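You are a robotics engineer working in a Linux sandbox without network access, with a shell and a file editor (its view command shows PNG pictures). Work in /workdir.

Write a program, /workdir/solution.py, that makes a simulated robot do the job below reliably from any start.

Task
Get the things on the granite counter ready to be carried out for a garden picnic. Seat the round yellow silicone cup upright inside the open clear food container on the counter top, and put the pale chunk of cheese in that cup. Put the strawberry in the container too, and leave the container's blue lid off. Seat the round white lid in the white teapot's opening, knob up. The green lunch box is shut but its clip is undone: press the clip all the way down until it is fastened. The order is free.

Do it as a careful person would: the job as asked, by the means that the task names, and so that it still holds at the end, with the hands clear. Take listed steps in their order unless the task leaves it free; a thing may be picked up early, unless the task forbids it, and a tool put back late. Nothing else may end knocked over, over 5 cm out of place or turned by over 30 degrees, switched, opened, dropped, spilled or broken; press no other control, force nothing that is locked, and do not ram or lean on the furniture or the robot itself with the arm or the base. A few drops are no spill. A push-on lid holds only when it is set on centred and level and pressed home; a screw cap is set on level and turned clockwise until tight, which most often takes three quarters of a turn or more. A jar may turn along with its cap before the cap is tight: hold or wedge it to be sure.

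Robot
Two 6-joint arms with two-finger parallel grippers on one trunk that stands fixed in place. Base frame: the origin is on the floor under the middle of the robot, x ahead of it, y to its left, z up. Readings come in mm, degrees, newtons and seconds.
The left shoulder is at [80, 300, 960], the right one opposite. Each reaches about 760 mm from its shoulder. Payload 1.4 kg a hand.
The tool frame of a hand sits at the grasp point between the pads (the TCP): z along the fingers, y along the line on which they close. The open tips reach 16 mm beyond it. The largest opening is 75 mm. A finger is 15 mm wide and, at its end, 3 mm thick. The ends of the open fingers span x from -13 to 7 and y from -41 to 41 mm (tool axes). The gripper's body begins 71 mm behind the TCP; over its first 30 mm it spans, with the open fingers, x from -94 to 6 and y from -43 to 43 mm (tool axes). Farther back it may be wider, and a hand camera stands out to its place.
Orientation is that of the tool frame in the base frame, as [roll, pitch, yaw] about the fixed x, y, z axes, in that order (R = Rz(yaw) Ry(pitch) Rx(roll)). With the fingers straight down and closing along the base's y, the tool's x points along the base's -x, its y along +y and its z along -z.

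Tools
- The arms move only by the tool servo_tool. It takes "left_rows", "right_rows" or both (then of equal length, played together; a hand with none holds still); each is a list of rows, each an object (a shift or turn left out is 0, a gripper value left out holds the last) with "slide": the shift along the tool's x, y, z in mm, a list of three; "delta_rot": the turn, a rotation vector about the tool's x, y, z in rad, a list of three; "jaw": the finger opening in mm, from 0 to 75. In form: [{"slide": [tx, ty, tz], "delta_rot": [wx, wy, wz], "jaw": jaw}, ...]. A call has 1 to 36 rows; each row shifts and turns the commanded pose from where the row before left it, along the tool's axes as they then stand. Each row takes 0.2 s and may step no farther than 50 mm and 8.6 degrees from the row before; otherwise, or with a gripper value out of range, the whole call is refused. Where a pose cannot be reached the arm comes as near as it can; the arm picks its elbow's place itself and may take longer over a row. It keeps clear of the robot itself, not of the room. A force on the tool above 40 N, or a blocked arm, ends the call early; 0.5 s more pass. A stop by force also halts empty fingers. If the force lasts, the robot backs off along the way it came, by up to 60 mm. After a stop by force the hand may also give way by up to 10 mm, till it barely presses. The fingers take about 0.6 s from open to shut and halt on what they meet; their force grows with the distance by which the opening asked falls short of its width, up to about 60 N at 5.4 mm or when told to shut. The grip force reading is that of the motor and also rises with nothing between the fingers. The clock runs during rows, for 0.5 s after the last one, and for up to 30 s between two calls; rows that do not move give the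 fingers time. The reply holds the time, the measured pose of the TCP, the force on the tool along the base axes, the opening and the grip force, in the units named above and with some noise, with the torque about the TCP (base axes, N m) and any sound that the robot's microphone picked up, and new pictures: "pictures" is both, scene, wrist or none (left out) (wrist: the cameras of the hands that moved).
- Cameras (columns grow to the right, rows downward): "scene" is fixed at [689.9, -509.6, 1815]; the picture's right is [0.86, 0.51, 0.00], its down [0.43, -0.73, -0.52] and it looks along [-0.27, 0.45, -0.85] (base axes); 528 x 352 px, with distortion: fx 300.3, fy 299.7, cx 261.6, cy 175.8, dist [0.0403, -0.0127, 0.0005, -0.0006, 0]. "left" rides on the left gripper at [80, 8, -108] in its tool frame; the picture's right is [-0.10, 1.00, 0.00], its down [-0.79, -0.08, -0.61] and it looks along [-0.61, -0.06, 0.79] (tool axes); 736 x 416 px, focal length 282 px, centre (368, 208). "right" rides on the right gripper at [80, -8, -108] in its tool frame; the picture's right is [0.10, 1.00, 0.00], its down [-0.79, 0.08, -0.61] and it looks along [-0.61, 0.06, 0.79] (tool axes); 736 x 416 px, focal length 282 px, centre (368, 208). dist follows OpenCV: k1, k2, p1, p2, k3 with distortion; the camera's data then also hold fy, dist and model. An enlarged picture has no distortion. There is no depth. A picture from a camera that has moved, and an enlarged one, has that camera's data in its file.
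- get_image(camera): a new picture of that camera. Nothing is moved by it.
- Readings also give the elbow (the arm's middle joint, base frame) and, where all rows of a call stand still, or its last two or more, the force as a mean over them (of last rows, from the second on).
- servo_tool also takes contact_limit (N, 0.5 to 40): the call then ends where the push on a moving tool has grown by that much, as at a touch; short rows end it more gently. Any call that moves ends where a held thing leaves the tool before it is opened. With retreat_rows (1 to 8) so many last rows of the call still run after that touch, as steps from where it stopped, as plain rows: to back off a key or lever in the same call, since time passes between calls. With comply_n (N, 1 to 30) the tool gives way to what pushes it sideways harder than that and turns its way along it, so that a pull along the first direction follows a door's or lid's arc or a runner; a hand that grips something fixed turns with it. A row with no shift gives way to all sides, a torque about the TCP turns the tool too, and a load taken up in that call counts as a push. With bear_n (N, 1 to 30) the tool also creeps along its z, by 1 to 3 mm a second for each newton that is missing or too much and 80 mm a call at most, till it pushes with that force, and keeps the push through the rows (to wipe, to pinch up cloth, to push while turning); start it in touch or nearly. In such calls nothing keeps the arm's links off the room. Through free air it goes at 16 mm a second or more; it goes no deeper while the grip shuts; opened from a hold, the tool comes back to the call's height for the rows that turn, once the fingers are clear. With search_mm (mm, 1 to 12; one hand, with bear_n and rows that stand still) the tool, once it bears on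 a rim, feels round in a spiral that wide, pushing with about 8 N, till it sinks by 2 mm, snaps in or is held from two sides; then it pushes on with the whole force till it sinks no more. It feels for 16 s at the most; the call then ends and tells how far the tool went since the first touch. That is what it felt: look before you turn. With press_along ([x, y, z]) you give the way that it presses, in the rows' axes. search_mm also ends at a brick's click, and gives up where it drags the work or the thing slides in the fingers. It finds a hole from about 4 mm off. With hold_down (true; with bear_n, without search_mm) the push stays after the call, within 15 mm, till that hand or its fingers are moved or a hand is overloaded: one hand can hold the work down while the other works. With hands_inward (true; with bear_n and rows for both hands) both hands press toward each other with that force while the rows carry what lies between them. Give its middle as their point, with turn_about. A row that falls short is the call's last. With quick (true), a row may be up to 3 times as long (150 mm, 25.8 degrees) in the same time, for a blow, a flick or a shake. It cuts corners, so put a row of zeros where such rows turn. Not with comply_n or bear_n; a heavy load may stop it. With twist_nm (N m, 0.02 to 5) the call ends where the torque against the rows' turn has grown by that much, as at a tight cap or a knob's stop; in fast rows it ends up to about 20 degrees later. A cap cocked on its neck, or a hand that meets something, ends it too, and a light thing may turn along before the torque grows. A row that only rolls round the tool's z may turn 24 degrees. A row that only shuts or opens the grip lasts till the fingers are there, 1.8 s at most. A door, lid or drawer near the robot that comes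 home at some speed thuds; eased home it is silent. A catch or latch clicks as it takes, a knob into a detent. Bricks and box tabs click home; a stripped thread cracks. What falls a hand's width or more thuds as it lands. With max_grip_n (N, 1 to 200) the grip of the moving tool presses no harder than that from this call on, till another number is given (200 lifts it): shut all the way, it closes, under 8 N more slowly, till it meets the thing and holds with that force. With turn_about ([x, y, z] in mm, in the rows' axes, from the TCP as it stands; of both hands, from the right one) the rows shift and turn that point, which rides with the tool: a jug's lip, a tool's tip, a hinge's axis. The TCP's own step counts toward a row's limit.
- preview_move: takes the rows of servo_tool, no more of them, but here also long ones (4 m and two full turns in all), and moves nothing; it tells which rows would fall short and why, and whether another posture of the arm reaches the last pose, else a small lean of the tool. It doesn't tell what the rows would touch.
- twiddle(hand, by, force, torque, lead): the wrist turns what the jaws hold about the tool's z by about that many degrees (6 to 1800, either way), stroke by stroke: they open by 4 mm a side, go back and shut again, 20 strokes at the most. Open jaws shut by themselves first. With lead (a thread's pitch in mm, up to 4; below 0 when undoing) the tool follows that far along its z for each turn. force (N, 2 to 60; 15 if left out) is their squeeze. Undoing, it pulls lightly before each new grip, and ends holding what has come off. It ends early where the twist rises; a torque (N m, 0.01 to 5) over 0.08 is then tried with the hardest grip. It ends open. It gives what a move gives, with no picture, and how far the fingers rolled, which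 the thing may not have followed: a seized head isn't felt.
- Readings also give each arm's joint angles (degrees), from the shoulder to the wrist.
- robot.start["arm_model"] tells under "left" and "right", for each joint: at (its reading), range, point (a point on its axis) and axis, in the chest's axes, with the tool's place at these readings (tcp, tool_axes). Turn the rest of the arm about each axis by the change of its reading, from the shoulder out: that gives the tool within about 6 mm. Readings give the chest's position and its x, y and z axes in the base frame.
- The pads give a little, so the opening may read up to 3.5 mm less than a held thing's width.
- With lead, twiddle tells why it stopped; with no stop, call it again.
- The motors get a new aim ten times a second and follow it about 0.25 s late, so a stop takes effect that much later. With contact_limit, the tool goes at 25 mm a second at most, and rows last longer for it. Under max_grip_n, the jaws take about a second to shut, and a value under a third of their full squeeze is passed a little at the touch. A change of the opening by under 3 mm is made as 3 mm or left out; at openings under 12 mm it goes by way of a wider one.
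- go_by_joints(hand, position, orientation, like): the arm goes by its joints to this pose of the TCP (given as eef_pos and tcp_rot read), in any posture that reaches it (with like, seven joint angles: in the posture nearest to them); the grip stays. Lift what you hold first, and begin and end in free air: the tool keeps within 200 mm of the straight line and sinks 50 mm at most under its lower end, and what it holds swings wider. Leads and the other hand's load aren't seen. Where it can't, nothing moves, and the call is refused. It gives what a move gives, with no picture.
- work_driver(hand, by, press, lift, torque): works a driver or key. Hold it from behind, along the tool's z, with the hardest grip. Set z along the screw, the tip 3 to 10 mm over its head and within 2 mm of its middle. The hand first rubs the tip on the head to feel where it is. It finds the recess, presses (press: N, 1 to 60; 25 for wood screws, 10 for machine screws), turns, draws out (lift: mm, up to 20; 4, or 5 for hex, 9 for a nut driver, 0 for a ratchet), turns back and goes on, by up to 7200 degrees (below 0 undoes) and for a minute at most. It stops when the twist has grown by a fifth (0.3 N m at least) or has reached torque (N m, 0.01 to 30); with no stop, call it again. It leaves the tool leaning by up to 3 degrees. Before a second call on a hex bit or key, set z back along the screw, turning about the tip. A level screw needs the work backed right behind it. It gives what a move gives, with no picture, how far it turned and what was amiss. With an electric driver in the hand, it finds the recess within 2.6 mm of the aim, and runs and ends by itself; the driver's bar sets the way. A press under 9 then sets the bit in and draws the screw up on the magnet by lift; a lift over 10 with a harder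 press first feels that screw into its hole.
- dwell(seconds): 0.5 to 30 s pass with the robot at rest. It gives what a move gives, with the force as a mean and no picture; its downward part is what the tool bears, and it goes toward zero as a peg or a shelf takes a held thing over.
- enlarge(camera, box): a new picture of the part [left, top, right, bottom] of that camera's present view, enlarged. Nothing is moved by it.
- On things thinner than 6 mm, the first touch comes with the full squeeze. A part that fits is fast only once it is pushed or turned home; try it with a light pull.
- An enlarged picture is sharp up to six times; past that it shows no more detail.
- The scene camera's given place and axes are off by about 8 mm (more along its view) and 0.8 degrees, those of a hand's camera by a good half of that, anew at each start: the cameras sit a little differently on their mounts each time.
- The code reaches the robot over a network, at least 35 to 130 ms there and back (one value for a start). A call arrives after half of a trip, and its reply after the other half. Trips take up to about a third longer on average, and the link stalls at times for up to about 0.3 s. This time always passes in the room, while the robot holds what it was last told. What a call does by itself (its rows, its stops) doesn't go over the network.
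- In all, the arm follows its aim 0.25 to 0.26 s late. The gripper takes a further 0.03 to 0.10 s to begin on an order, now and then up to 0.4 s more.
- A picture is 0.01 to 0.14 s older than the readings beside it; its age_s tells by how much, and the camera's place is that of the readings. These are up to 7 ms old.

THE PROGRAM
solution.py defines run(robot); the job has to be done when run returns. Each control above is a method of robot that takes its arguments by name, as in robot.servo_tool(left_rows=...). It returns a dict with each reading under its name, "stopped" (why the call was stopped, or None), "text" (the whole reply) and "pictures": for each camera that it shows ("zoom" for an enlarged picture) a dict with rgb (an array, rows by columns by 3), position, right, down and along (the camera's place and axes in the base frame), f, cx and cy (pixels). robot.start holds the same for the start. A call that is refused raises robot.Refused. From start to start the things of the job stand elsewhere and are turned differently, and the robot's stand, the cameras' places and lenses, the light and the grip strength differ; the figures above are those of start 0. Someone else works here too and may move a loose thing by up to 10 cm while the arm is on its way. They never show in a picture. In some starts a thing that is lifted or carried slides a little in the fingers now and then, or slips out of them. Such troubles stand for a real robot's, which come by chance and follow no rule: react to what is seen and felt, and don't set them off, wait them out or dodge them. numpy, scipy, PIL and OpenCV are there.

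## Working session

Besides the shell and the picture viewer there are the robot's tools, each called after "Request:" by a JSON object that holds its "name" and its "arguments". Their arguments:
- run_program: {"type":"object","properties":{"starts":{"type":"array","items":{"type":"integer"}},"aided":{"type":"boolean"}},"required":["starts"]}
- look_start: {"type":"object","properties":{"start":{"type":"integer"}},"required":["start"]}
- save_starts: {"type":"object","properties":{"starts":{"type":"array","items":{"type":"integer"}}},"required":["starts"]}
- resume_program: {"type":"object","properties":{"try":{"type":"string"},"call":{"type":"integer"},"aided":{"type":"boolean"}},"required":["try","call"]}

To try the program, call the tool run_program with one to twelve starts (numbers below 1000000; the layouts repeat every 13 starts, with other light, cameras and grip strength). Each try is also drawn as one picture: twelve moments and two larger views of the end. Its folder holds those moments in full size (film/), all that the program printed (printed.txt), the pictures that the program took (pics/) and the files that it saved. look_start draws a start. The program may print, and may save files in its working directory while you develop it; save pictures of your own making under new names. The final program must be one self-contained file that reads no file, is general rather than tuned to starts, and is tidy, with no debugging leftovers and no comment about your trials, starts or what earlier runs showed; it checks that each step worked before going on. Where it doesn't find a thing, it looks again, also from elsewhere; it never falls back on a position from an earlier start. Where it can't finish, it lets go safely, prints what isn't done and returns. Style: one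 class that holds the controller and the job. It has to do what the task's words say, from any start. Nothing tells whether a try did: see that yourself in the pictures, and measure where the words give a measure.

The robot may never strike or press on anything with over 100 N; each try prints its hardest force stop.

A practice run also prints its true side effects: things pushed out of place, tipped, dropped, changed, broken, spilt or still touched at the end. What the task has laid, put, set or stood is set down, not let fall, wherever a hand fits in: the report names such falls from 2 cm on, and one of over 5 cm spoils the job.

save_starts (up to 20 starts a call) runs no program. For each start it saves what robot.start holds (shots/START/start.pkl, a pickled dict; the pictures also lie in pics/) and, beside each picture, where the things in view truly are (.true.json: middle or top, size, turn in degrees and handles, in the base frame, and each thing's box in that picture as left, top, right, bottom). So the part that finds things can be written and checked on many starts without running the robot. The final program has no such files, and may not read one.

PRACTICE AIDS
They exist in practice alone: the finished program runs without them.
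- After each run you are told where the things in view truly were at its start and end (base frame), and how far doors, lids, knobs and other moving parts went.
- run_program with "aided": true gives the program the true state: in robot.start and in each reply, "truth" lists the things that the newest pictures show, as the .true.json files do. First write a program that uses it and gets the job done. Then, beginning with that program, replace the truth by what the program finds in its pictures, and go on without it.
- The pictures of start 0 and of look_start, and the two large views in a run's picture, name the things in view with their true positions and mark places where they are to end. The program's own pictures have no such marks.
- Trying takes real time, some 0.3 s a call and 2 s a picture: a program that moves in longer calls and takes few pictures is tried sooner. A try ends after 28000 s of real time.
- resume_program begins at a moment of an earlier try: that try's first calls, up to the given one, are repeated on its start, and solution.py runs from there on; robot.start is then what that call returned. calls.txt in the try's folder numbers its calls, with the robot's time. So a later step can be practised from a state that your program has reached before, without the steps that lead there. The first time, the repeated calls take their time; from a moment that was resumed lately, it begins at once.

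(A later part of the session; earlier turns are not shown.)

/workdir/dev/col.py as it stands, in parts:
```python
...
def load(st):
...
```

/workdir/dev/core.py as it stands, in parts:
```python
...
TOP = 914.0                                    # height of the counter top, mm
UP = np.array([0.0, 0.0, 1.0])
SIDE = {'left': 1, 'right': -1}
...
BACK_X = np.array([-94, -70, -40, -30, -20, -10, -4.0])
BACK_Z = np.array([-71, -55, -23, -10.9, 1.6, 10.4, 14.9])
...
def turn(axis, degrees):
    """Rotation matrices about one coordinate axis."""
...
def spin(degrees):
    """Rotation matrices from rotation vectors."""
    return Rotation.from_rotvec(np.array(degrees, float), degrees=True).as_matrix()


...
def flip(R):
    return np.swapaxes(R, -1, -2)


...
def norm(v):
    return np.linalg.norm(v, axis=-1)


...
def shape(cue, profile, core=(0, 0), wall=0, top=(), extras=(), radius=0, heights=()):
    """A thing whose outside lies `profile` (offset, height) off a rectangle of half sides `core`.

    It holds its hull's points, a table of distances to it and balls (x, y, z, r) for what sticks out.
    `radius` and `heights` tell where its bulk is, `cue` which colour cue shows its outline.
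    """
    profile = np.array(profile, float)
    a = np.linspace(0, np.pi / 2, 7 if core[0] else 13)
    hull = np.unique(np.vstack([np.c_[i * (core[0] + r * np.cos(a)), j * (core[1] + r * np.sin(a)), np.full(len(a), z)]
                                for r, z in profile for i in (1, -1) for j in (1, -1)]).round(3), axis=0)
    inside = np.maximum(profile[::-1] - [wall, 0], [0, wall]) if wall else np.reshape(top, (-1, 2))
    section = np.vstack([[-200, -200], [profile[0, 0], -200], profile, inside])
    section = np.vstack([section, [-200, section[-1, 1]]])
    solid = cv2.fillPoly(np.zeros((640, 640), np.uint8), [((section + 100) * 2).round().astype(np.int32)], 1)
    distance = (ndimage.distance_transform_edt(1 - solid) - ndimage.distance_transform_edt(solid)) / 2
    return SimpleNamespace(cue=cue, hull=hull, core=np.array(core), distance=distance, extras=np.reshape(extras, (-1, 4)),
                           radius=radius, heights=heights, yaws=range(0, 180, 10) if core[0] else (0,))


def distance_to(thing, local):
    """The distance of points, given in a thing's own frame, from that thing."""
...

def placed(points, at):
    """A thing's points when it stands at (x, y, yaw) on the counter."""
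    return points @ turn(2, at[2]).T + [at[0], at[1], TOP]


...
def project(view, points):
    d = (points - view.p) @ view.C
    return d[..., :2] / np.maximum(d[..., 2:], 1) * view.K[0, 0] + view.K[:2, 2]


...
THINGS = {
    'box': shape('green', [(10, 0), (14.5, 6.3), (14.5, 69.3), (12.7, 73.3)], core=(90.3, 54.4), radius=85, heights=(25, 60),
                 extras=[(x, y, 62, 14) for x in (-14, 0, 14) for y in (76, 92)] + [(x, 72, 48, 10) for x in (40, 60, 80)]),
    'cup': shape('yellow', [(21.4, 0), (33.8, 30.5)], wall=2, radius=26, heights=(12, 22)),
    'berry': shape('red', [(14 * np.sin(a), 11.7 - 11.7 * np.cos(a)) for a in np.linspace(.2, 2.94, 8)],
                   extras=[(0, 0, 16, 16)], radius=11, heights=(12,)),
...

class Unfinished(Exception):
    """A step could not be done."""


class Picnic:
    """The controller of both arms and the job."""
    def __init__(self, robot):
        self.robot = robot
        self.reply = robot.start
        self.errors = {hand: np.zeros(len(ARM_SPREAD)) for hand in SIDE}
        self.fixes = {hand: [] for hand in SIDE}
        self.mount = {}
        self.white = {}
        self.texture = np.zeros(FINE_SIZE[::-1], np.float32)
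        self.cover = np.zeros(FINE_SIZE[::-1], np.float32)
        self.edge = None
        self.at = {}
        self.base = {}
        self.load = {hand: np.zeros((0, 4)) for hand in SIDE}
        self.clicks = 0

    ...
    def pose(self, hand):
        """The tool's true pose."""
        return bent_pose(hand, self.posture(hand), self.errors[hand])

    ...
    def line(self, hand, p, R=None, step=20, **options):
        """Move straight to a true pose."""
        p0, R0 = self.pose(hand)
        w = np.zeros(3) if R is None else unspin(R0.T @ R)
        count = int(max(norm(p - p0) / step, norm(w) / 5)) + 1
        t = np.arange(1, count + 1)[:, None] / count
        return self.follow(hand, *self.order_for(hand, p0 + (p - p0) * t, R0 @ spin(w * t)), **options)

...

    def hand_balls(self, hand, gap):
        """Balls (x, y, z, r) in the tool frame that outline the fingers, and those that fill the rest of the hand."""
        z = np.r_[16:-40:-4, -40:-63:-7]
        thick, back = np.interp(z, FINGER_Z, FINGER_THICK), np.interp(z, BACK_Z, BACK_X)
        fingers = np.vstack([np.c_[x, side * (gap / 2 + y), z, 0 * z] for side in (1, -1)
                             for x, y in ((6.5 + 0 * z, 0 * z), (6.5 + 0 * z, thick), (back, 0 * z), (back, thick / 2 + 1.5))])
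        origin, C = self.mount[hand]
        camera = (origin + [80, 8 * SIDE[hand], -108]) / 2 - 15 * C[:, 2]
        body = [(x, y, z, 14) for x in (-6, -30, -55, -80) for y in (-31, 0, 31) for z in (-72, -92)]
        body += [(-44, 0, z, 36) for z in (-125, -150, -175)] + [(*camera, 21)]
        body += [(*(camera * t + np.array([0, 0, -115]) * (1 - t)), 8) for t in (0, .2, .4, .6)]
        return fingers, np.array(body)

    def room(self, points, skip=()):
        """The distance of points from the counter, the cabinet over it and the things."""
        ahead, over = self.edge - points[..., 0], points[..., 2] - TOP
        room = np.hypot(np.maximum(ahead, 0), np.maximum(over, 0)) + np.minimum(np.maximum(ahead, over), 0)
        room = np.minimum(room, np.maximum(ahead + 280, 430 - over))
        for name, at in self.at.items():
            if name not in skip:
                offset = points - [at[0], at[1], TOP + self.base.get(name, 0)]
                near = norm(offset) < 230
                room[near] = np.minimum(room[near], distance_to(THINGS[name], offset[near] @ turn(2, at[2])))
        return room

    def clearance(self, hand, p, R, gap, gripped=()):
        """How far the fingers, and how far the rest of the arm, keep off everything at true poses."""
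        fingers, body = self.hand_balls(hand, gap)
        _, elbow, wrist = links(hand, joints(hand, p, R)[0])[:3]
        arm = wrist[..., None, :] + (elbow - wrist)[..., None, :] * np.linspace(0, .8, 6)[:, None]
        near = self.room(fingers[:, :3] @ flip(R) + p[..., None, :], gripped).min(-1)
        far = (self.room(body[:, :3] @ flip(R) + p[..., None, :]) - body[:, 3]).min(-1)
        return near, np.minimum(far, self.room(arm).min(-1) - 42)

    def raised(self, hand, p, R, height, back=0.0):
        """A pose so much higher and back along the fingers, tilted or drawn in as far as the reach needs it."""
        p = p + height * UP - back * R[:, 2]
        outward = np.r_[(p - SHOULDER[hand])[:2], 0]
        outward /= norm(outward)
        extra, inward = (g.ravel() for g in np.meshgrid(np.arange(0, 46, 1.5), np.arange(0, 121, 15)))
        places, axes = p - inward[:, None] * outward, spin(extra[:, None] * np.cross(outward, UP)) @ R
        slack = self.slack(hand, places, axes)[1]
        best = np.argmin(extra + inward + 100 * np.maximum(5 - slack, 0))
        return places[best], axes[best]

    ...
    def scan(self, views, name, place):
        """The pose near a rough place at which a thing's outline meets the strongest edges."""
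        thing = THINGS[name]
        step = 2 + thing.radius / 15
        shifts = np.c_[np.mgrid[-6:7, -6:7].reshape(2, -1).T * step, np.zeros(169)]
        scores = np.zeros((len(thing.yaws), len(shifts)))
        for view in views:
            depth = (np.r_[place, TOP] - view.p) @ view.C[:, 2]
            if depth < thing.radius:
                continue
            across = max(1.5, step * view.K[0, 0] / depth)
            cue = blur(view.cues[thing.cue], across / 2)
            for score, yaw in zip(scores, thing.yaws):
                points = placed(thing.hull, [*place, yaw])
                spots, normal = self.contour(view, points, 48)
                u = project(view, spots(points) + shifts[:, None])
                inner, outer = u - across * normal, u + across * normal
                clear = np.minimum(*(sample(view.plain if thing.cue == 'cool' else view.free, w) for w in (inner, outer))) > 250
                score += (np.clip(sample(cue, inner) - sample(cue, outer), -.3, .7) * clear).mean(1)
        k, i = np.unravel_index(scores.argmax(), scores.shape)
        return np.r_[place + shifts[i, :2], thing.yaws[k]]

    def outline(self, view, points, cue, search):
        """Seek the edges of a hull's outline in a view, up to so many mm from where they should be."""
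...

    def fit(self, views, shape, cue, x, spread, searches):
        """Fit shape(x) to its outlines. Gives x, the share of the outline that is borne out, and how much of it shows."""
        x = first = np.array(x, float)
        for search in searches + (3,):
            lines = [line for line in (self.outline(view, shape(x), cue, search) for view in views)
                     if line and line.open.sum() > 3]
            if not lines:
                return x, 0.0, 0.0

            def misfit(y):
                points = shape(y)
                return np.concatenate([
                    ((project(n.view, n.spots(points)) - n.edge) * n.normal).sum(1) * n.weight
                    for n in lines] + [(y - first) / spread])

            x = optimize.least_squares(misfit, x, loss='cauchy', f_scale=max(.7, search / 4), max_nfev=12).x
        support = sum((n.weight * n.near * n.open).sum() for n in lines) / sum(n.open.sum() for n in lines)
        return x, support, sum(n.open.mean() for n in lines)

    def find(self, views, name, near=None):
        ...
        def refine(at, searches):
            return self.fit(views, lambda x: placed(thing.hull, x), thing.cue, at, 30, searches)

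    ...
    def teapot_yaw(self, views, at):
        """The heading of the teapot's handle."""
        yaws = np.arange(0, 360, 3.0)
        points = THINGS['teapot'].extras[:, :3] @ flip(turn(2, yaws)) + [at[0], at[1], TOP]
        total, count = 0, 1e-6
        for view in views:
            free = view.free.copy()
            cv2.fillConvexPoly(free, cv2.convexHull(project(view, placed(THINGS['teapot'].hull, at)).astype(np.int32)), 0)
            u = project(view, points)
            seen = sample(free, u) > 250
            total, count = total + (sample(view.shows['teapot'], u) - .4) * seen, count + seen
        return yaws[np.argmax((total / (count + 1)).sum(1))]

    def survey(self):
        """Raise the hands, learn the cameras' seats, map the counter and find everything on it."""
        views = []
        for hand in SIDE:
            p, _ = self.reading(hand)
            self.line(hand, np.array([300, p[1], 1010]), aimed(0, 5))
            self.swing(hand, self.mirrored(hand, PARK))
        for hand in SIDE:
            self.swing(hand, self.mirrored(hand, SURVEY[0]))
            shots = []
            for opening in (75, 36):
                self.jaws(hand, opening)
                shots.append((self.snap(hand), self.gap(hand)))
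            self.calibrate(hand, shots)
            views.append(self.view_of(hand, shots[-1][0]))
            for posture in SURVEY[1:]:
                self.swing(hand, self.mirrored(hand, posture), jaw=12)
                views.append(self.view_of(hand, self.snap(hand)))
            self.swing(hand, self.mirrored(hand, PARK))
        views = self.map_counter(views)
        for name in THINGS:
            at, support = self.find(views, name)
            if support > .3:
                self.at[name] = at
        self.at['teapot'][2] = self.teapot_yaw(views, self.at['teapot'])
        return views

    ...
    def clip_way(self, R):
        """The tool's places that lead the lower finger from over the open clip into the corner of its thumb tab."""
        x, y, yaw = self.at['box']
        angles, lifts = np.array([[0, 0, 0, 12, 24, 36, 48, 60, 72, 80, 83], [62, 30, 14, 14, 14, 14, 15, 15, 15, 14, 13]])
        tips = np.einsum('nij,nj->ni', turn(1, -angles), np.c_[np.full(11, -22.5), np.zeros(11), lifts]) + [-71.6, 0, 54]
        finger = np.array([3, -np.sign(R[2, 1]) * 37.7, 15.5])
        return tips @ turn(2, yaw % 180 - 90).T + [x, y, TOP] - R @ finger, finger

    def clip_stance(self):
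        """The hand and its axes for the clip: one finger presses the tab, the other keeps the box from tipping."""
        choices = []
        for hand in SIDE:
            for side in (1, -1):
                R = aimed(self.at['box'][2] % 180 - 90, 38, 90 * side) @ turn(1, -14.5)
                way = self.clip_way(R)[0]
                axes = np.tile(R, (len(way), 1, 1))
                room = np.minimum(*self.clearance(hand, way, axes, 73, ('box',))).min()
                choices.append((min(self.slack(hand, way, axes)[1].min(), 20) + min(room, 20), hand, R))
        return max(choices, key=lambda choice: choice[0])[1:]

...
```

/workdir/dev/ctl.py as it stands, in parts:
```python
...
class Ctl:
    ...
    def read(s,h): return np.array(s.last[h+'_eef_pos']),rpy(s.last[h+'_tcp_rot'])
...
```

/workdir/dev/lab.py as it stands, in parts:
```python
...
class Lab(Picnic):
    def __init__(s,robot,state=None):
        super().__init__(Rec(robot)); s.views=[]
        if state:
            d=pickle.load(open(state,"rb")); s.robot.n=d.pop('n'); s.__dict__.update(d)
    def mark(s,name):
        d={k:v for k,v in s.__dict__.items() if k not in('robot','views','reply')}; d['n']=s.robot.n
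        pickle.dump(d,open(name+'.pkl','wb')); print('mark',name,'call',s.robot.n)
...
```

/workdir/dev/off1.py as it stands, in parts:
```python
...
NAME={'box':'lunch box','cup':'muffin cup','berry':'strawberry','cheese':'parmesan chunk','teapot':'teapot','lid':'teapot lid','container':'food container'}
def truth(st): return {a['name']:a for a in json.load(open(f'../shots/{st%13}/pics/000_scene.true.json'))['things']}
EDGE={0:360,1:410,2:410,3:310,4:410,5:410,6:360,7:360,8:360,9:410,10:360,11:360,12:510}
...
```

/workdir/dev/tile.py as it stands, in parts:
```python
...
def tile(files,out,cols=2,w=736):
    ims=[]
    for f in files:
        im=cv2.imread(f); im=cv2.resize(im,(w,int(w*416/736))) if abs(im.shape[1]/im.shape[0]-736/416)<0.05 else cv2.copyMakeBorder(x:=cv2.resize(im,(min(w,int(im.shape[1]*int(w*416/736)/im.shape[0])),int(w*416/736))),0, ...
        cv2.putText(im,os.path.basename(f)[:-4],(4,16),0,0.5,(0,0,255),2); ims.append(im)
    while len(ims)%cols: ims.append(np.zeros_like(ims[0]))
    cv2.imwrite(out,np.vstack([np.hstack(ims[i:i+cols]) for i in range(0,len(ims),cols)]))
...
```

View /workdir/dev/t.png

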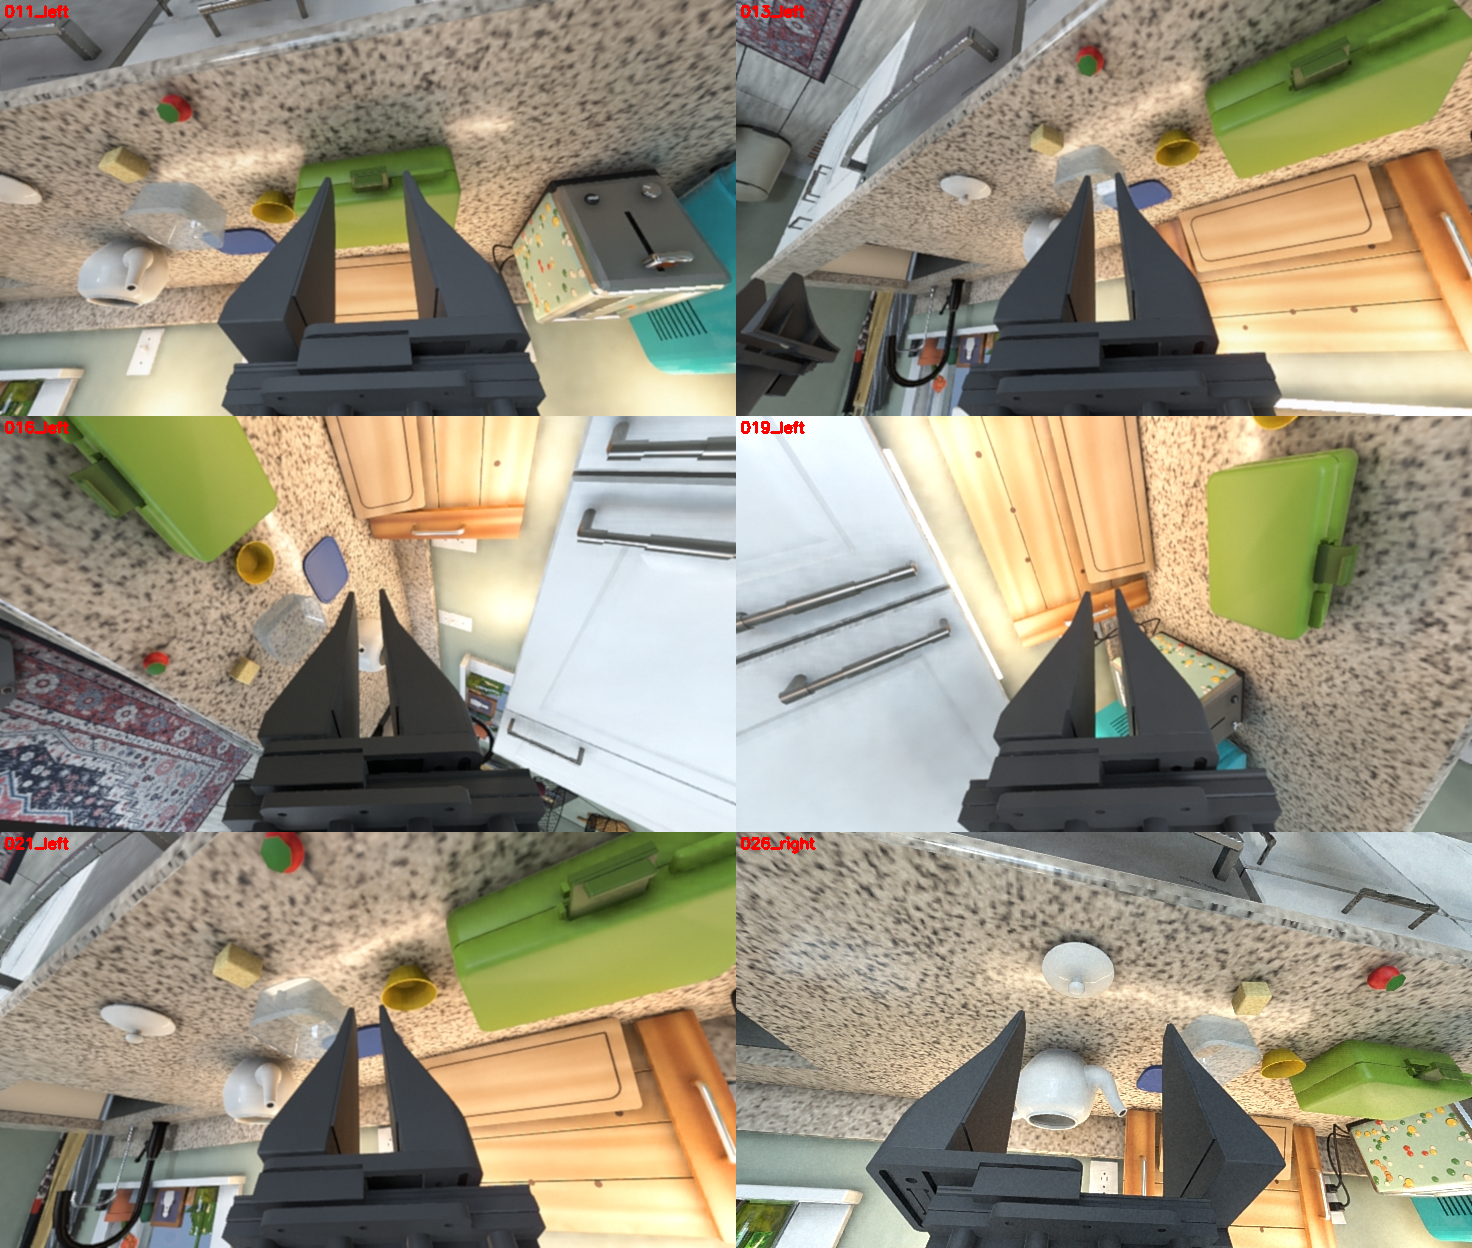

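```bash
cd /workdir/dev; cp core.py old/core_v1.py; python3 - <<'EOF'
s=open('core.py').read()
def rep(a,b,n=1):
    global s
    assert s.count(a)==n,(a,s.count(a))
    s=s.replace(a,b)
rep('''def placed(points, at):
    """A thing's points when it stands at (x, y, yaw) on the counter."""
    return points @ turn(2, at[2]).T + [at[0], at[1], TOP]
''','''def standing(x, y, yaw=0.0, height=0.0):
    """The pose of a thing that stands level: the middle of its foot, its tilts about x and y, and its yaw."""
    return np.array([x, y, TOP + height, 0, 0, yaw])


def axes_of(at):
    return spin([at[3], at[4], 0]) @ turn(2, at[5])


def placed(points, at):
    """A thing's points when it is at this pose."""
    return points @ axes_of(at).T + at[:3]
''')
rep("        self.base = {}\n","")
rep('''        room = np.minimum(room, np.maximum(ahead + 280, 430 - over))
''','''        room = np.minimum(room + 30 * ('counter' in skip), np.maximum(ahead + 280, 430 - over))
''')
rep('''                offset = points - [at[0], at[1], TOP + self.base.get(name, 0)]
                near = norm(offset) < 230
                room[near] = np.minimum(room[near], distance_to(THINGS[name], offset[near] @ turn(2, at[2])))
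''','''                offset = points - at[:3]
                near = np.einsum('...i,...i', offset, offset) < (THINGS[name].extent + 60) ** 2
                room[near] = np.minimum(room[near], distance_to(THINGS[name], offset[near] @ axes_of(at)))
''')
rep('''    return SimpleNamespace(cue=cue, hull=hull, core=np.array(core), distance=distance, extras=np.reshape(extras, (-1, 4)),
                           radius=radius,''','''    extras = np.reshape(extras, (-1, 4))
    return SimpleNamespace(cue=cue, hull=hull, core=np.array(core), distance=distance, extras=extras,
                           extent=np.r_[norm(hull), norm(extras[:, :3]) + extras[:, 3]].max(),
                           radius=radius,''')
rep("points = placed(thing.hull, [*place, yaw])","points = placed(thing.hull, standing(*place, yaw))")
rep("return np.r_[place + shifts[i, :2], thing.yaws[k]]","return standing(*place + shifts[i, :2], thing.yaws[k])")
rep('''        """Fit shape(x) to its outlines. Gives x, the share of the outline that is borne out, and how much of it shows."""
        x = first = np.array(x, float)
        for search in searches + (3,):
            lines = [line for line in (self.outline(view, shape(x), cue, search) for view in views)
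                     if line and line.open.sum() > 3]
            if not lines:
                return x, 0.0, 0.0

            def misfit(y):
                points = shape(y)
                return np.concatenate([
                    ((project(n.view, n.spots(points)) - n.edge) * n.normal).sum(1) * n.weight
                    for n in lines] + [(y - first) / spread])

            x = optimize.least_squares(misfit, x, loss='cauchy', f_scale=max(.7, search / 4), max_nfev=12).x
        support = sum((n.weight * n.near * n.open).sum() for n in lines) / sum(n.open.sum() for n in lines)
        return x, support, sum(n.open.mean() for n in lines)
''','''        """Fit a hull's pose to its outlines. Gives the pose, the share of the outline borne out, and how much of it shows."""
        loose = np.diag(spread)[np.array(spread) > 0]
        x = np.zeros(len(loose))
        for search in searches + (3,):
            lines = [line for line in (self.outline(view, placed(hull, at + x @ loose), cue, search) for view in views)
                     if line and line.open.sum() > 3]
            if not lines:
                return at, 0.0, 0.0

            def misfit(y):
                points = placed(hull, at + y @ loose)
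                return np.concatenate([
                    ((project(n.view, n.spots(points)) - n.edge) * n.normal).sum(1) * n.weight for n in lines] + [y])

            x = optimize.least_squares(misfit, x, loss='cauchy', f_scale=max(.7, search / 4), max_nfev=12).x
        support = sum((n.weight * n.near * n.open).sum() for n in lines) / sum(n.open.sum() for n in lines)
        return at + x @ loose, support, sum(n.open.mean() for n in lines)
''')
rep("def fit(self, views, shape, cue, x, spread, searches):","def fit(self, views, hull, cue, at, spread, searches):")
rep("return self.fit(views, lambda x: placed(thing.hull, x), thing.cue, at, 30, searches)","return self.fit(views, thing.hull, thing.cue, at, (30, 30, 0, 0, 0, 30 * thing.core.any()), searches)")
rep("@ flip(turn(2, yaws)) + [at[0], at[1], TOP]","@ flip(turn(2, yaws)) + at[:3]")
rep("self.at['teapot'][2] =","self.at['teapot'][5] =")
rep("x, y, yaw = self.at['box']","x, y, _, _, _, yaw = self.at['box']")
rep("self.at['box'][2]","self.at['box'][5]",2)
open('core.py','w').write(s)
s=open('lab.py').read()
rep("s.__dict__.update(d)\n","s.__dict__.update(d)\n            s.at={k:(standing(*a) if len(a)==3 else a) for k,a in s.at.items()}\n")
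open('lab.py','w').write(s)
EOF
cat off1.py; python3 -c "
import pickle,core,numpy as np
np.set_printoptions(suppress=True,precision=1)
d=pickle.load(open('../runs/021_start1/surveyed.pkl','rb')); print(d.keys(), d['at'], d['mount'], d['edge'])"
```

```text
import sys,glob,pickle,time,json
from core import *
np.set_printoptions(suppress=True,precision=1,linewidth=190)
NAME={'box':'lunch box','cup':'muffin cup','berry':'strawberry','cheese':'parmesan chunk','teapot':'teapot','lid':'teapot lid','container':'food container'}
def truth(st): return {a['name']:a for a in json.load(open(f'../shots/{st%13}/pics/000_scene.true.json'))['things']}
EDGE={0:360,1:410,2:410,3:310,4:410,5:410,6:360,7:360,8:360,9:410,10:360,11:360,12:510}
def build(st):
    log=pickle.load(open(glob.glob(f'../runs/00[56]_start{st}/log.pkl')[0],'rb'))
    c=Picnic(SimpleNamespace(start=log[0])); V=[]
    for h in SIDE:
        L=[r for r in log[1:] if h in r.get('pictures',{})]
        c.reply=L[0]; c.calibrate(h,[(r['pictures'][h],r[h+'_finger_gap']) for r in L[:2]])
        for r in (L[1:] if len(L)==6 else L[2:7]): c.reply=r; V.append(c.view_of(h,r['pictures'][h]))
    V=c.map_counter(V); c.robot=None
    return c,V
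if __name__=='__main__':
  for st in map(int,sys.argv[1:]):
    t=time.time(); c,V=build(st); t1=time.time(); T=truth(st); s=''
    pickle.dump((c,V),open(f'/tmp/sv{st}.pkl','wb'))
    A=[];B=[]
    for n in THINGS:
        at,sup=c.find(V,n)
        if at is None: s+=f' {n} NONE'; continue
        if n=='teapot': at[2]=c.teapot_yaw(V,at)
        c.at[n]=at; tr=T[NAME[n]]; d=at[:2]-tr['centre'][:2]
        if n=='teapot': d-=3.7*turn(2,tr['yaw'])[:2,0]
        if n=='box': d[0]-=3.6
        A.append(d@[1,1j]+np.array(tr['centre'][:2])@[1,1j]);B.append(np.array(tr['centre'][:2])@[1,1j])
        per=360 if n=='teapot' else 180
        s+=f' {n[:4]} {d[0]:.0f},{d[1]:.0f}'+(f',{(at[2]-tr["yaw"]+per/2)%per-per/2:.0f}°' if n in('box','cheese','teapot','container') else '')+f'({sup:.2f})'
    A,B=np.array(A),np.array(B); k=np.linalg.lstsq(np.c_[B-B.mean(),np.ones(len(B))],A,rcond=None)[0]
    print(st,len(V),f'edge{c.edge-EDGE[st%13]:.0f} sc{100*abs(k[0])-100:.2f}',s,f't {t1-t:.0f}+{time.time()-t1:.0f}',flush=True)
dict_keys(['errors', 'fixes', 'mount', 'white', 'texture', 'cover', 'edge', 'at', 'base', 'load', 'clicks', 'n']) {'box': array([634.4, 250.7,  89.3]), 'cup': array([637.1,  80.9,   8.9]), 'berry': array([443.8,  66.6,   2.8]), 'cheese': array([506.1, -61.6,  11.1]), 'teapot': array([ 748.4, -291.2,  300. ]), 'lid': array([ 512.9, -282.8,   -3.4]), 'container': array([618.7, -64.4,  -7.8])} {'left': (array([  79.1,    8. , -102.9]), array([[-0.1, -0.8, -0.6],
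       [ 1. , -0.1, -0.1],
       [ 0. , -0.6,  0.8]])), 'right': (array([  87.1,   -3.5, -106.7]), array([[ 0.1, -0.8, -0.6],
       [ 1. ,  0.1,  0.1],
       [ 0. , -0.6,  0.8]]))} 415.5
```

```bash
cd /workdir/dev; python3 - <<'EOF'
s=open('core.py').read()
def rep(a,b,n=1):
    global s
    assert s.count(a)==n,(a,s.count(a))
    s=s.replace(a,b)
rep('''class Unfinished(Exception):''','''def pinches(depth, *sites):
    """Tool poses in a thing's frame that close on sites (spot, normal, width), the tips so deep under the spot."""
    z = np.linspace(16, -60, 153)
    outline = np.r_[np.c_[0 * z + 6.5, 0 * z, z], np.c_[np.interp(z, BACK_Z, BACK_X), 0 * z, z], np.linspace([6.5, 0, 16], [-4, 0, 16], 22)]
    found = []
    for spot, normal, width in sites:
        normal = normal / norm(normal)
        down = normal * normal[2] - UP
        down /= norm(down)
        for angle in range(0, 86, 5):
            along, _, deep = turn(1, -angle) @ outline.T
            section = along[abs(deep - deep.max() + depth) < .5]
            middle = [min((section.min() + section.max()) / 2, section.min() + 10), 0, deep.max() - depth]
            for y in (normal, -normal):
                R = np.c_[np.cross(y, down), y, down]
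                found.append((spot - R @ middle, R @ turn(1, -angle), -down, width))
    p, R, out, width = map(np.array, zip(*found))
    return SimpleNamespace(p=p, R=R, out=out, width=width)


# How each thing is taken: the pinches, the jaws' play when taking it and when letting go, and the squeeze.
GRIPS = {
    'cup': (pinches(14, ([32.8, 0, 30.5], [.93, 0, -.37], 3)), 22, 10, 15),
    'cheese': (pinches(9, ([0, 0, 17], [0, 1, 0], 32), ([0, 0, 17], [1, 0, 0], 38)), 24, 5, 5),
    'berry': (pinches(8, ([0, 0, 13], [0, 1, 0], 28)), 24, 6, 4),
    'lid': (pinches(7, ([0, 0, 35], [0, 1, 0], 20)), 24, 14, 30),
    'container': (pinches(18, *[([x, 50 * s, 57.5], [0, s, -.1], 3) for x in (-22, 0, 22) for s in (1, -1)],
                          *[([62 * s, 0, 57.5], [s, 0, -.1], 3) for s in (1, -1)]), 22, 12, 25)}


class Unfinished(Exception):''')
rep('''        near = self.room(fingers[:, :3] @ flip(R) + p[..., None, :], gripped).min(-1)
        far = (self.room(body[:, :3] @ flip(R) + p[..., None, :]) - body[:, 3]).min(-1)
''','''        spread = np.sign(fingers[:, 1:2]) * (R[..., 1] * np.reshape(gap, (-1, 1)) / 2).reshape(p.shape)[..., None, :]
        near = self.room(fingers @ flip(R) + p[..., None, :] + spread, gripped).min(-1)
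        far = (self.room(body[:, :3] @ flip(R) + p[..., None, :]) - body[:, 3]).min(-1)
''')
rep("fingers, body = self.hand_balls(hand, gap)","fingers, body = self.hand_balls(hand)")
rep('''    def hand_balls(self, hand, gap):
        """Balls (x, y, z, r) in the tool frame that outline the fingers, and those that fill the rest of the hand."""''','''    def hand_balls(self, hand):
        """Points in the tool frame that outline the shut fingers, and balls (x, y, z, r) that fill the rest of the hand."""''')
rep("np.c_[x, side * (gap / 2 + y), z, 0 * z] for side","np.c_[x, side * (y + .01), z] for side")
rep('''    def raised(self''','''    def risk(self, hand, p, R, gap, out, gripped):
        """How tight it is for the hand to be at these poses and to leave them along `out`."""
        q, slack = self.slack(hand, p, R)
        risk = np.where(slack > 0, 6 * np.exp(-slack.clip(0) / 6) + (q[:, 4] / 60) ** 2 + (q[:, 5] / 120) ** 2, np.inf)
        risk += (np.degrees(np.arccos(-R[:, 2, 2].clip(-1, 1))) / 70 - .3) ** 2
        for height in (0, 25):
            within = np.flatnonzero(risk < 100)
            for i in np.array_split(within, len(within) // 1000 + 1):
                if len(i):
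                    fingers, body = self.clearance(hand, p[i] + height * out[i], R[i], gap[i], (gripped, 'counter'))
                    risk[i] += (8 * np.exp(-fingers / 2.5) + 8 * np.exp(-body / 6)) / (1 + height / 10)
        return risk

    def stances(self, hand, name, poses, play):
        """The tool's poses for each pinch of a thing at each of these poses, and their risks."""
        pinch = GRIPS[name][0]
        A = np.array([axes_of(at) for at in poses])
        p, R, out = np.array(poses)[:, None, :3] + pinch.p @ flip(A), A[:, None] @ pinch.R, pinch.out @ flip(A)
        gap = np.tile(pinch.width + play, len(A))
        risk = self.risk(hand, p.reshape(-1, 3), R.reshape(-1, 3, 3), gap, out.reshape(-1, 3), name)
        return SimpleNamespace(p=p, R=R, out=out, risk=risk.reshape(len(A), -1))

    def raised(self''')
open('core.py','w').write(s)
EOF
cat > plan1.py <<'EOF'
from off1 import *
def world(L):
    c=Picnic(SimpleNamespace(start={})); T=truth(L); c.edge=EDGE[L]
    C=np.array([[0,-.79,-.61],[1,0,0],[0,-.61,.79]])
    c.mount={h:(np.array([80,8*SIDE[h],-108.]),C) for h in SIDE}
    for n in THINGS: t=T[NAME[n]]; c.at[n]=standing(*t['centre'][:2],t['yaw'])
    c.at['box'][5]=90; c.at['box'][0]+=3.6
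    return c
def yawed(at,step=10): return [np.r_[at[:5],y] for y in range(0,360,step)]
def desc(c,hand,name,S,i,k,play):
    p,R=S.p[i,k],S.R[i,k]; q,sl=c.slack(hand,p,R); f,b=c.clearance(hand,p,R,GRIPS[name][0].width[k]+play,(name,'counter'))
    return f'r{S.risk[i,k]:.1f} sl{sl:.0f} f{f:.1f} b{b:.0f} q{q[4]:.0f},{q[5]:.0f}'
def best(c,name,takes,puts,extra=0,show=True):
    res=[]
    for hand in SIDE:
        A=c.stances(hand,name,takes,GRIPS[name][1]); B=c.stances(hand,name,puts,GRIPS[name][2])
        B.risk+=np.reshape(extra,(-1,1))
        r=A.risk.min(0)+B.risk.min(0); k=r.argmin(); k2=k
        if name=='berry': k=A.risk.min(0).argmin(); k2=B.risk.min(0).argmin()
        i,j=A.risk[:,k].argmin(),B.risk[:,k2].argmin()
        res.append((A.risk[i,k]+B.risk[j,k2],hand,j,f'{name:7}{hand:6} tilt{np.degrees(np.arccos(-A.R[i,k][2,2])):.0f} take '+desc(c,hand,name,A,i,k,GRIPS[name][1])+' | put '+desc(c,hand,name,B,j,k2,GRIPS[name][2]),A.risk.min(),B.risk.min()))
    r=min(res,key=lambda r:r[0]); print(f'   {r[0]:5.1f}',r[3],'| mins',[f'{x[4]:.1f}/{x[5]:.1f}' for x in res],end=' '); return puts[r[2]]
if __name__=='__main__':
  for L in map(int,sys.argv[1:]):
    c=world(L); print('L',L); t=time.time()
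    at=c.at['teapot'].copy(); at[2]+=111.5
    c.at['lid']=best(c,'lid',yawed(c.at['lid']),yawed(at,5)); print()
    box=c.at['container']
    spots=[np.r_[placed(np.array([u,v,3.]),box),0,0,0] for u in (-18,18) for v in (-6,0,6)]
    c.at['cup']=best(c,'cup',yawed(c.at['cup']),[a for s in spots for a in yawed(s)]); print((c.at['cup']-box)[:2]@turn(2,box[5])[:2,:2])
    at=c.at['cup'].copy(); at[2]+=16
    c.at['cheese']=best(c,'cheese',[c.at['cheese']],yawed(at)); print()
    spots=[np.r_[placed(np.array([u,v,8.]),box),0,0,0] for u in (-36,-30,30,36) for v in (-20,-10,0,10,20)]
    own=np.array([c.room(placed(THINGS['berry'].hull,s)[None]+[[[0,0,0]],[[0,0,15]]],('berry','counter')).min() for s in spots])
    spots=[s for s,o in zip(spots,own) if o>3]; own=own[own>3]
    c.at['berry']=best(c,'berry',yawed(c.at['berry']),[a for s in spots for a in yawed(s,15)],np.repeat(8*np.exp(-own/2.5),24)); print((c.at['berry']-box)[:2]@turn(2,box[5])[:2,:2],f't{time.time()-t:.1f}')
EOF
python3 plan1.py 0 1 2 3 4 5 6 7 8 9 10 11 12
```

```text
L 0
     0.4 lid    right  tilt50 take r0.2 sl42 f58.0 b63 q-2,-2 | put r0.2 sl34 f21.5 b60 q0,0 | mins ['0.0/inf', '0.0/0.2'] 
     1.0 cup    left   tilt26 take r0.3 sl41 f22.1 b35 q1,58 | put r0.7 sl32 f9.2 b20 q-0,56 | mins ['0.2/0.7', '135.3/7.5'] [-18.   6.]
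     1.5 cheese left   tilt40 take r0.1 sl45 f38.0 b66 q6,7 | put r1.4 sl44 f4.6 b31 q-1,-1 | mins ['0.0/0.5', '0.0/6.1'] 
    12.6 berry  left   tilt25 take r0.0 sl48 f35.0 b48 q-0,-1 | put r12.6 sl3 f0.5 b29 q-8,-22 | mins ['0.0/12.6', '1.1/16.1'] [ 30. -10.] t1.7
L 1
     2.1 lid    right  tilt75 take r1.3 sl19 f58.0 b19 q3,1 | put r0.8 sl21 f21.5 b51 q1,0 | mins ['51.7/inf', '0.0/0.7'] 
     8.5 cup    left   tilt53 take r0.5 sl68 f35.8 b22 q-3,25 | put r8.1 sl14 f1.4 b7 q6,32 | mins ['0.2/8.1', '6.2/3.7'] [-18.  -6.]
     1.6 cheese right  tilt50 take r0.3 sl58 f33.0 b42 q16,14 | put r1.4 sl31 f5.4 b22 q2,2 | mins ['1.0/13.8', '0.1/1.4'] 
    16.2 berry  right  tilt30 take r0.0 sl41 f35.0 b73 q2,4 | put r16.2 sl8 f-1.0 b22 q15,22 | mins ['0.0/19.0', '0.0/16.2'] [30. 10.] t1.9
L 2
     2.9 lid    right  tilt80 take r2.0 sl14 f58.0 b42 q48,11 | put r1.0 sl25 f21.5 b33 q19,4 | mins ['0.9/inf', '0.0/1.0'] 
     4.4 cup    right  tilt40 take r0.5 sl19 f41.9 b59 q-7,-43 | put r3.9 sl26 f3.5 b12 q-29,-76 | mins ['0.1/5.1', '0.2/1.9'] [18.  6.]
     1.8 cheese right  tilt45 take r0.2 sl44 f38.0 b51 q15,16 | put r1.6 sl26 f4.6 b26 q-11,-11 | mins ['0.3/6.4', '0.0/0.8'] 
    17.8 berry  left   tilt35 take r0.1 sl42 f16.6 b43 q3,5 | put r17.8 sl58 f-1.1 b17 q-18,-16 | mins ['0.1/17.8', '3.4/14.7'] [-36.  -0.] t2.1
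L 3
     1.2 lid    right  tilt60 take r0.8 sl17 f58.0 b31 q16,10 | put r0.5 sl22 f21.5 b66 q1,1 | mins ['0.4/inf', '0.0/0.4'] 
     6.2 cup    left   tilt45 take r0.2 sl51 f41.9 b41 q3,-29 | put r6.0 sl17 f2.0 b9 q-7,-39 | mins ['0.1/6.0', '18.8/98.8'] [-18.  -6.]
     4.4 cheese left   tilt50 take r1.5 sl61 f36.8 b11 q2,2 | put r3.0 sl11 f3.9 b22 q-7,-6 | mins ['0.0/3.0', '0.2/5055.5'] 
    18.3 berry  left   tilt25 take r0.0 sl44 f35.0 b72 q-1,-2 | put r18.3 sl20 f-1.5 b21 q24,27 | mins ['0.0/18.3', '0.2/5522.3'] [36. 10.] t1.5
L 4
     1.0 lid    right  tilt65 take r0.6 sl22 f58.0 b55 q6,3 | put r0.5 sl28 f21.5 b61 q-1,-1 | mins ['0.3/inf', '0.0/0.5'] 
     4.2 cup    right  tilt40 take r0.2 sl40 f41.9 b45 q-8,26 | put r4.1 sl16 f3.0 b12 q-8,26 | mins ['0.1/8.3', '0.2/4.1'] [-18.   6.]
     1.7 cheese right  tilt45 take r0.8 sl47 f27.5 b25 q-38,-52 | put r0.8 sl21 f7.4 b27 q2,2 | mins ['0.2/12.0', '0.2/0.8'] 
    17.2 berry  right  tilt30 take r0.0 sl41 f23.3 b51 q1,2 | put r17.2 sl33 f-1.5 b20 q14,17 | mins ['0.1/31.5', '0.0/17.2'] [ 30. -20.] t2.0
L 5
     0.7 lid    right  tilt60 take r0.4 sl39 f58.0 b31 q1,1 | put r0.3 sl36 f21.5 b66 q-2,-1 | mins ['0.2/inf', '0.0/0.3'] 
     4.2 cup    left   tilt40 take r0.2 sl35 f25.3 b37 q-3,32 | put r4.1 sl19 f3.0 b12 q11,47 | mins ['0.2/4.0', '67703.9/8.6'] [-18.   6.]
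     2.1 cheese left   tilt50 take r0.4 sl42 f38.0 b48 q-26,-25 | put r1.7 sl22 f5.0 b22 q-13,-11 | mins ['0.1/1.7', '0.7/6.4'] 
    16.7 berry  right  tilt60 take r0.4 sl42 f35.0 b29 q4,2 | put r16.3 sl16 f-1.1 b19 q3,3 | mins ['0.0/17.3', '0.4/16.3'] [ 36. -10.] t2.2
L 6
     1.1 lid    right  tilt60 take r0.5 sl36 f58.0 b29 q19,12 | put r0.6 sl20 f21.5 b36 q5,3 | mins ['0.1/inf', '0.0/0.5'] 
     1.3 cup    left   tilt24 take r0.4 sl32 f13.9 b26 q-2,62 | put r0.9 sl28 f11.0 b20 q6,81 | mins ['0.4/0.9', '13.8/2.9'] [18. -6.]
     0.7 cheese left   tilt40 take r0.2 sl51 f38.0 b69 q-16,-20 | put r0.6 sl33 f7.4 b32 q2,2 | mins ['0.1/0.6', '0.2/5.5'] 
    14.7 berry  left   tilt25 take r0.0 sl47 f35.0 b76 q1,3 | put r14.7 sl49 f-1.0 b22 q-8,-12 | mins ['0.0/14.7', '0.1/16.1'] [-30.  10.] t1.9
L 7
     0.6 lid    right  tilt55 take r0.3 sl26 f58.0 b53 q-2,-1 | put r0.3 sl30 f21.5 b70 q-2,-1 | mins ['7.9/inf', '0.0/0.3'] 
     2.4 cup    left   tilt33 take r0.8 sl35 f10.5 b32 q-21,-81 | put r1.6 sl17 f6.5 b17 q-0,-43 | mins ['0.1/1.6', '0.5/1.3'] [18.  6.]
     0.8 cheese left   tilt45 take r0.2 sl68 f22.5 b34 q-8,-8 | put r0.7 sl35 f7.4 b27 q-3,-3 | mins ['0.1/0.7', '0.1/0.8'] 
     7.9 berry  right  tilt35 take r0.0 sl49 f35.0 b58 q-0,-0 | put r7.9 sl10 f2.0 b11 q-36,-38 | mins ['0.0/17.1', '0.0/7.9'] [-36.  20.] t2.8
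L 8
     4.1 lid    right  tilt60 take r3.5 sl32 f58.0 b6 q-4,-3 | put r0.6 sl19 f21.5 b66 q2,1 | mins ['inf/inf', '0.0/0.4'] 
     2.4 cup    left   tilt33 take r0.1 sl47 f30.2 b43 q-11,26 | put r2.3 sl15 f5.0 b18 q8,56 | mins ['0.1/2.3', '0.3/0.7'] [18.  6.]
     0.6 cheese right  tilt40 take r0.1 sl62 f31.5 b52 q-3,-4 | put r0.5 sl41 f7.4 b31 q-2,-2 | mins ['1.1/1.4', '0.0/0.5'] 
    12.4 berry  right  tilt40 take r0.1 sl50 f35.0 b40 q-0,-0 | put r12.3 sl4 f0.5 b28 q5,13 | mins ['0.0/16.1', '0.1/12.3'] [-30. -10.] t2.0
L 9
     3.5 lid    right  tilt85 take r2.2 sl14 f58.0 b20 q38,4 | put r1.3 sl16 f21.5 b40 q3,0 | mins ['2.4/inf', '0.0/1.3'] 
     4.1 cup    left   tilt40 take r0.2 sl55 f14.8 b33 q-3,31 | put r3.9 sl17 f3.5 b12 q19,59 | mins ['0.2/3.9', '6.1/1.8'] [-18.   6.]
     2.2 cheese right  tilt45 take r0.3 sl64 f18.6 b25 q-3,-3 | put r1.9 sl18 f4.6 b28 q22,23 | mins ['40.2/1.8', '0.1/1.1'] 
    15.9 berry  left   tilt30 take r0.0 sl45 f19.9 b54 q-3,-5 | put r15.9 sl51 f-1.0 b19 q-29,-28 | mins ['0.0/15.9', '0.1/15.9'] [ 30. -10.] t2.0
L 10
     0.8 lid    right  tilt60 take r0.4 sl30 f58.0 b27 q5,3 | put r0.4 sl27 f21.5 b50 q-2,-1 | mins ['0.1/inf', '0.0/0.4'] 
     1.1 cup    left   tilt24 take r0.3 sl36 f17.0 b29 q-3,59 | put r0.7 sl31 f11.2 b20 q1,68 | mins ['0.2/0.7', '8.5/1.3'] [18. -6.]
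     1.0 cheese left   tilt40 take r0.5 sl51 f33.0 b69 q-31,-46 | put r0.5 sl43 f7.4 b31 q0,1 | mins ['0.2/0.5', '0.2/1.1'] 
    11.8 berry  left   tilt25 take r0.0 sl48 f35.0 b51 q-2,-4 | put r11.8 sl5 f0.5 b28 q-6,-16 | mins ['0.0/11.8', '0.3/15.7'] [-30.  10.] t2.4
L 11
     1.4 lid    right  tilt65 take r0.9 sl18 f58.0 b55 q28,14 | put r0.5 sl31 f21.5 b36 q4,2 | mins ['0.1/inf', '0.0/0.5'] 
     1.5 cup    left   tilt33 take r0.2 sl54 f20.3 b37 q-6,-52 | put r1.2 sl30 f6.8 b17 q-1,-45 | mins ['0.1/1.2', '0.6/6.8'] [18.  6.]
     1.9 cheese left   tilt45 take r0.4 sl32 f36.2 b25 q-18,-19 | put r1.5 sl47 f4.6 b27 q4,4 | mins ['0.4/0.6', '0.4/2.5'] 
    15.1 berry  left   tilt25 take r0.0 sl48 f35.0 b76 q1,1 | put r15.1 sl24 f-1.0 b22 q23,36 | mins ['0.0/15.1', '0.1/17.4'] [-30. -10.] t2.0
L 12
     1.5 lid    right  tilt75 take r0.6 sl37 f58.0 b47 q-5,-1 | put r0.9 sl30 f21.5 b35 q28,8 | mins ['0.5/inf', '0.0/0.9'] 
    31.6 cup    left   tilt62 take r0.4 sl45 f41.9 b45 q0,25 | put r31.2 sl3 f-1.5 b-1 q-1,24 | mins ['0.1/31.2', '0.6/27.4'] [-18.   6.]
    73.2 cheese right  tilt65 take r1.1 sl36 f38.0 b37 q47,30 | put r72.1 sl1 f-1.0 b-11 q-6,-3 | mins ['0.2/74.4', '1.1/72.1'] 
   51990.7 berry  right  tilt70 take r5.2 sl19 f35.0 b5 q30,12 | put r51985.5 sl7 f-2.0 b-53 q-11,-3 | mins ['0.2/3843972.4', '5.2/51985.5'] [ 30. -20.] t1.9
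```

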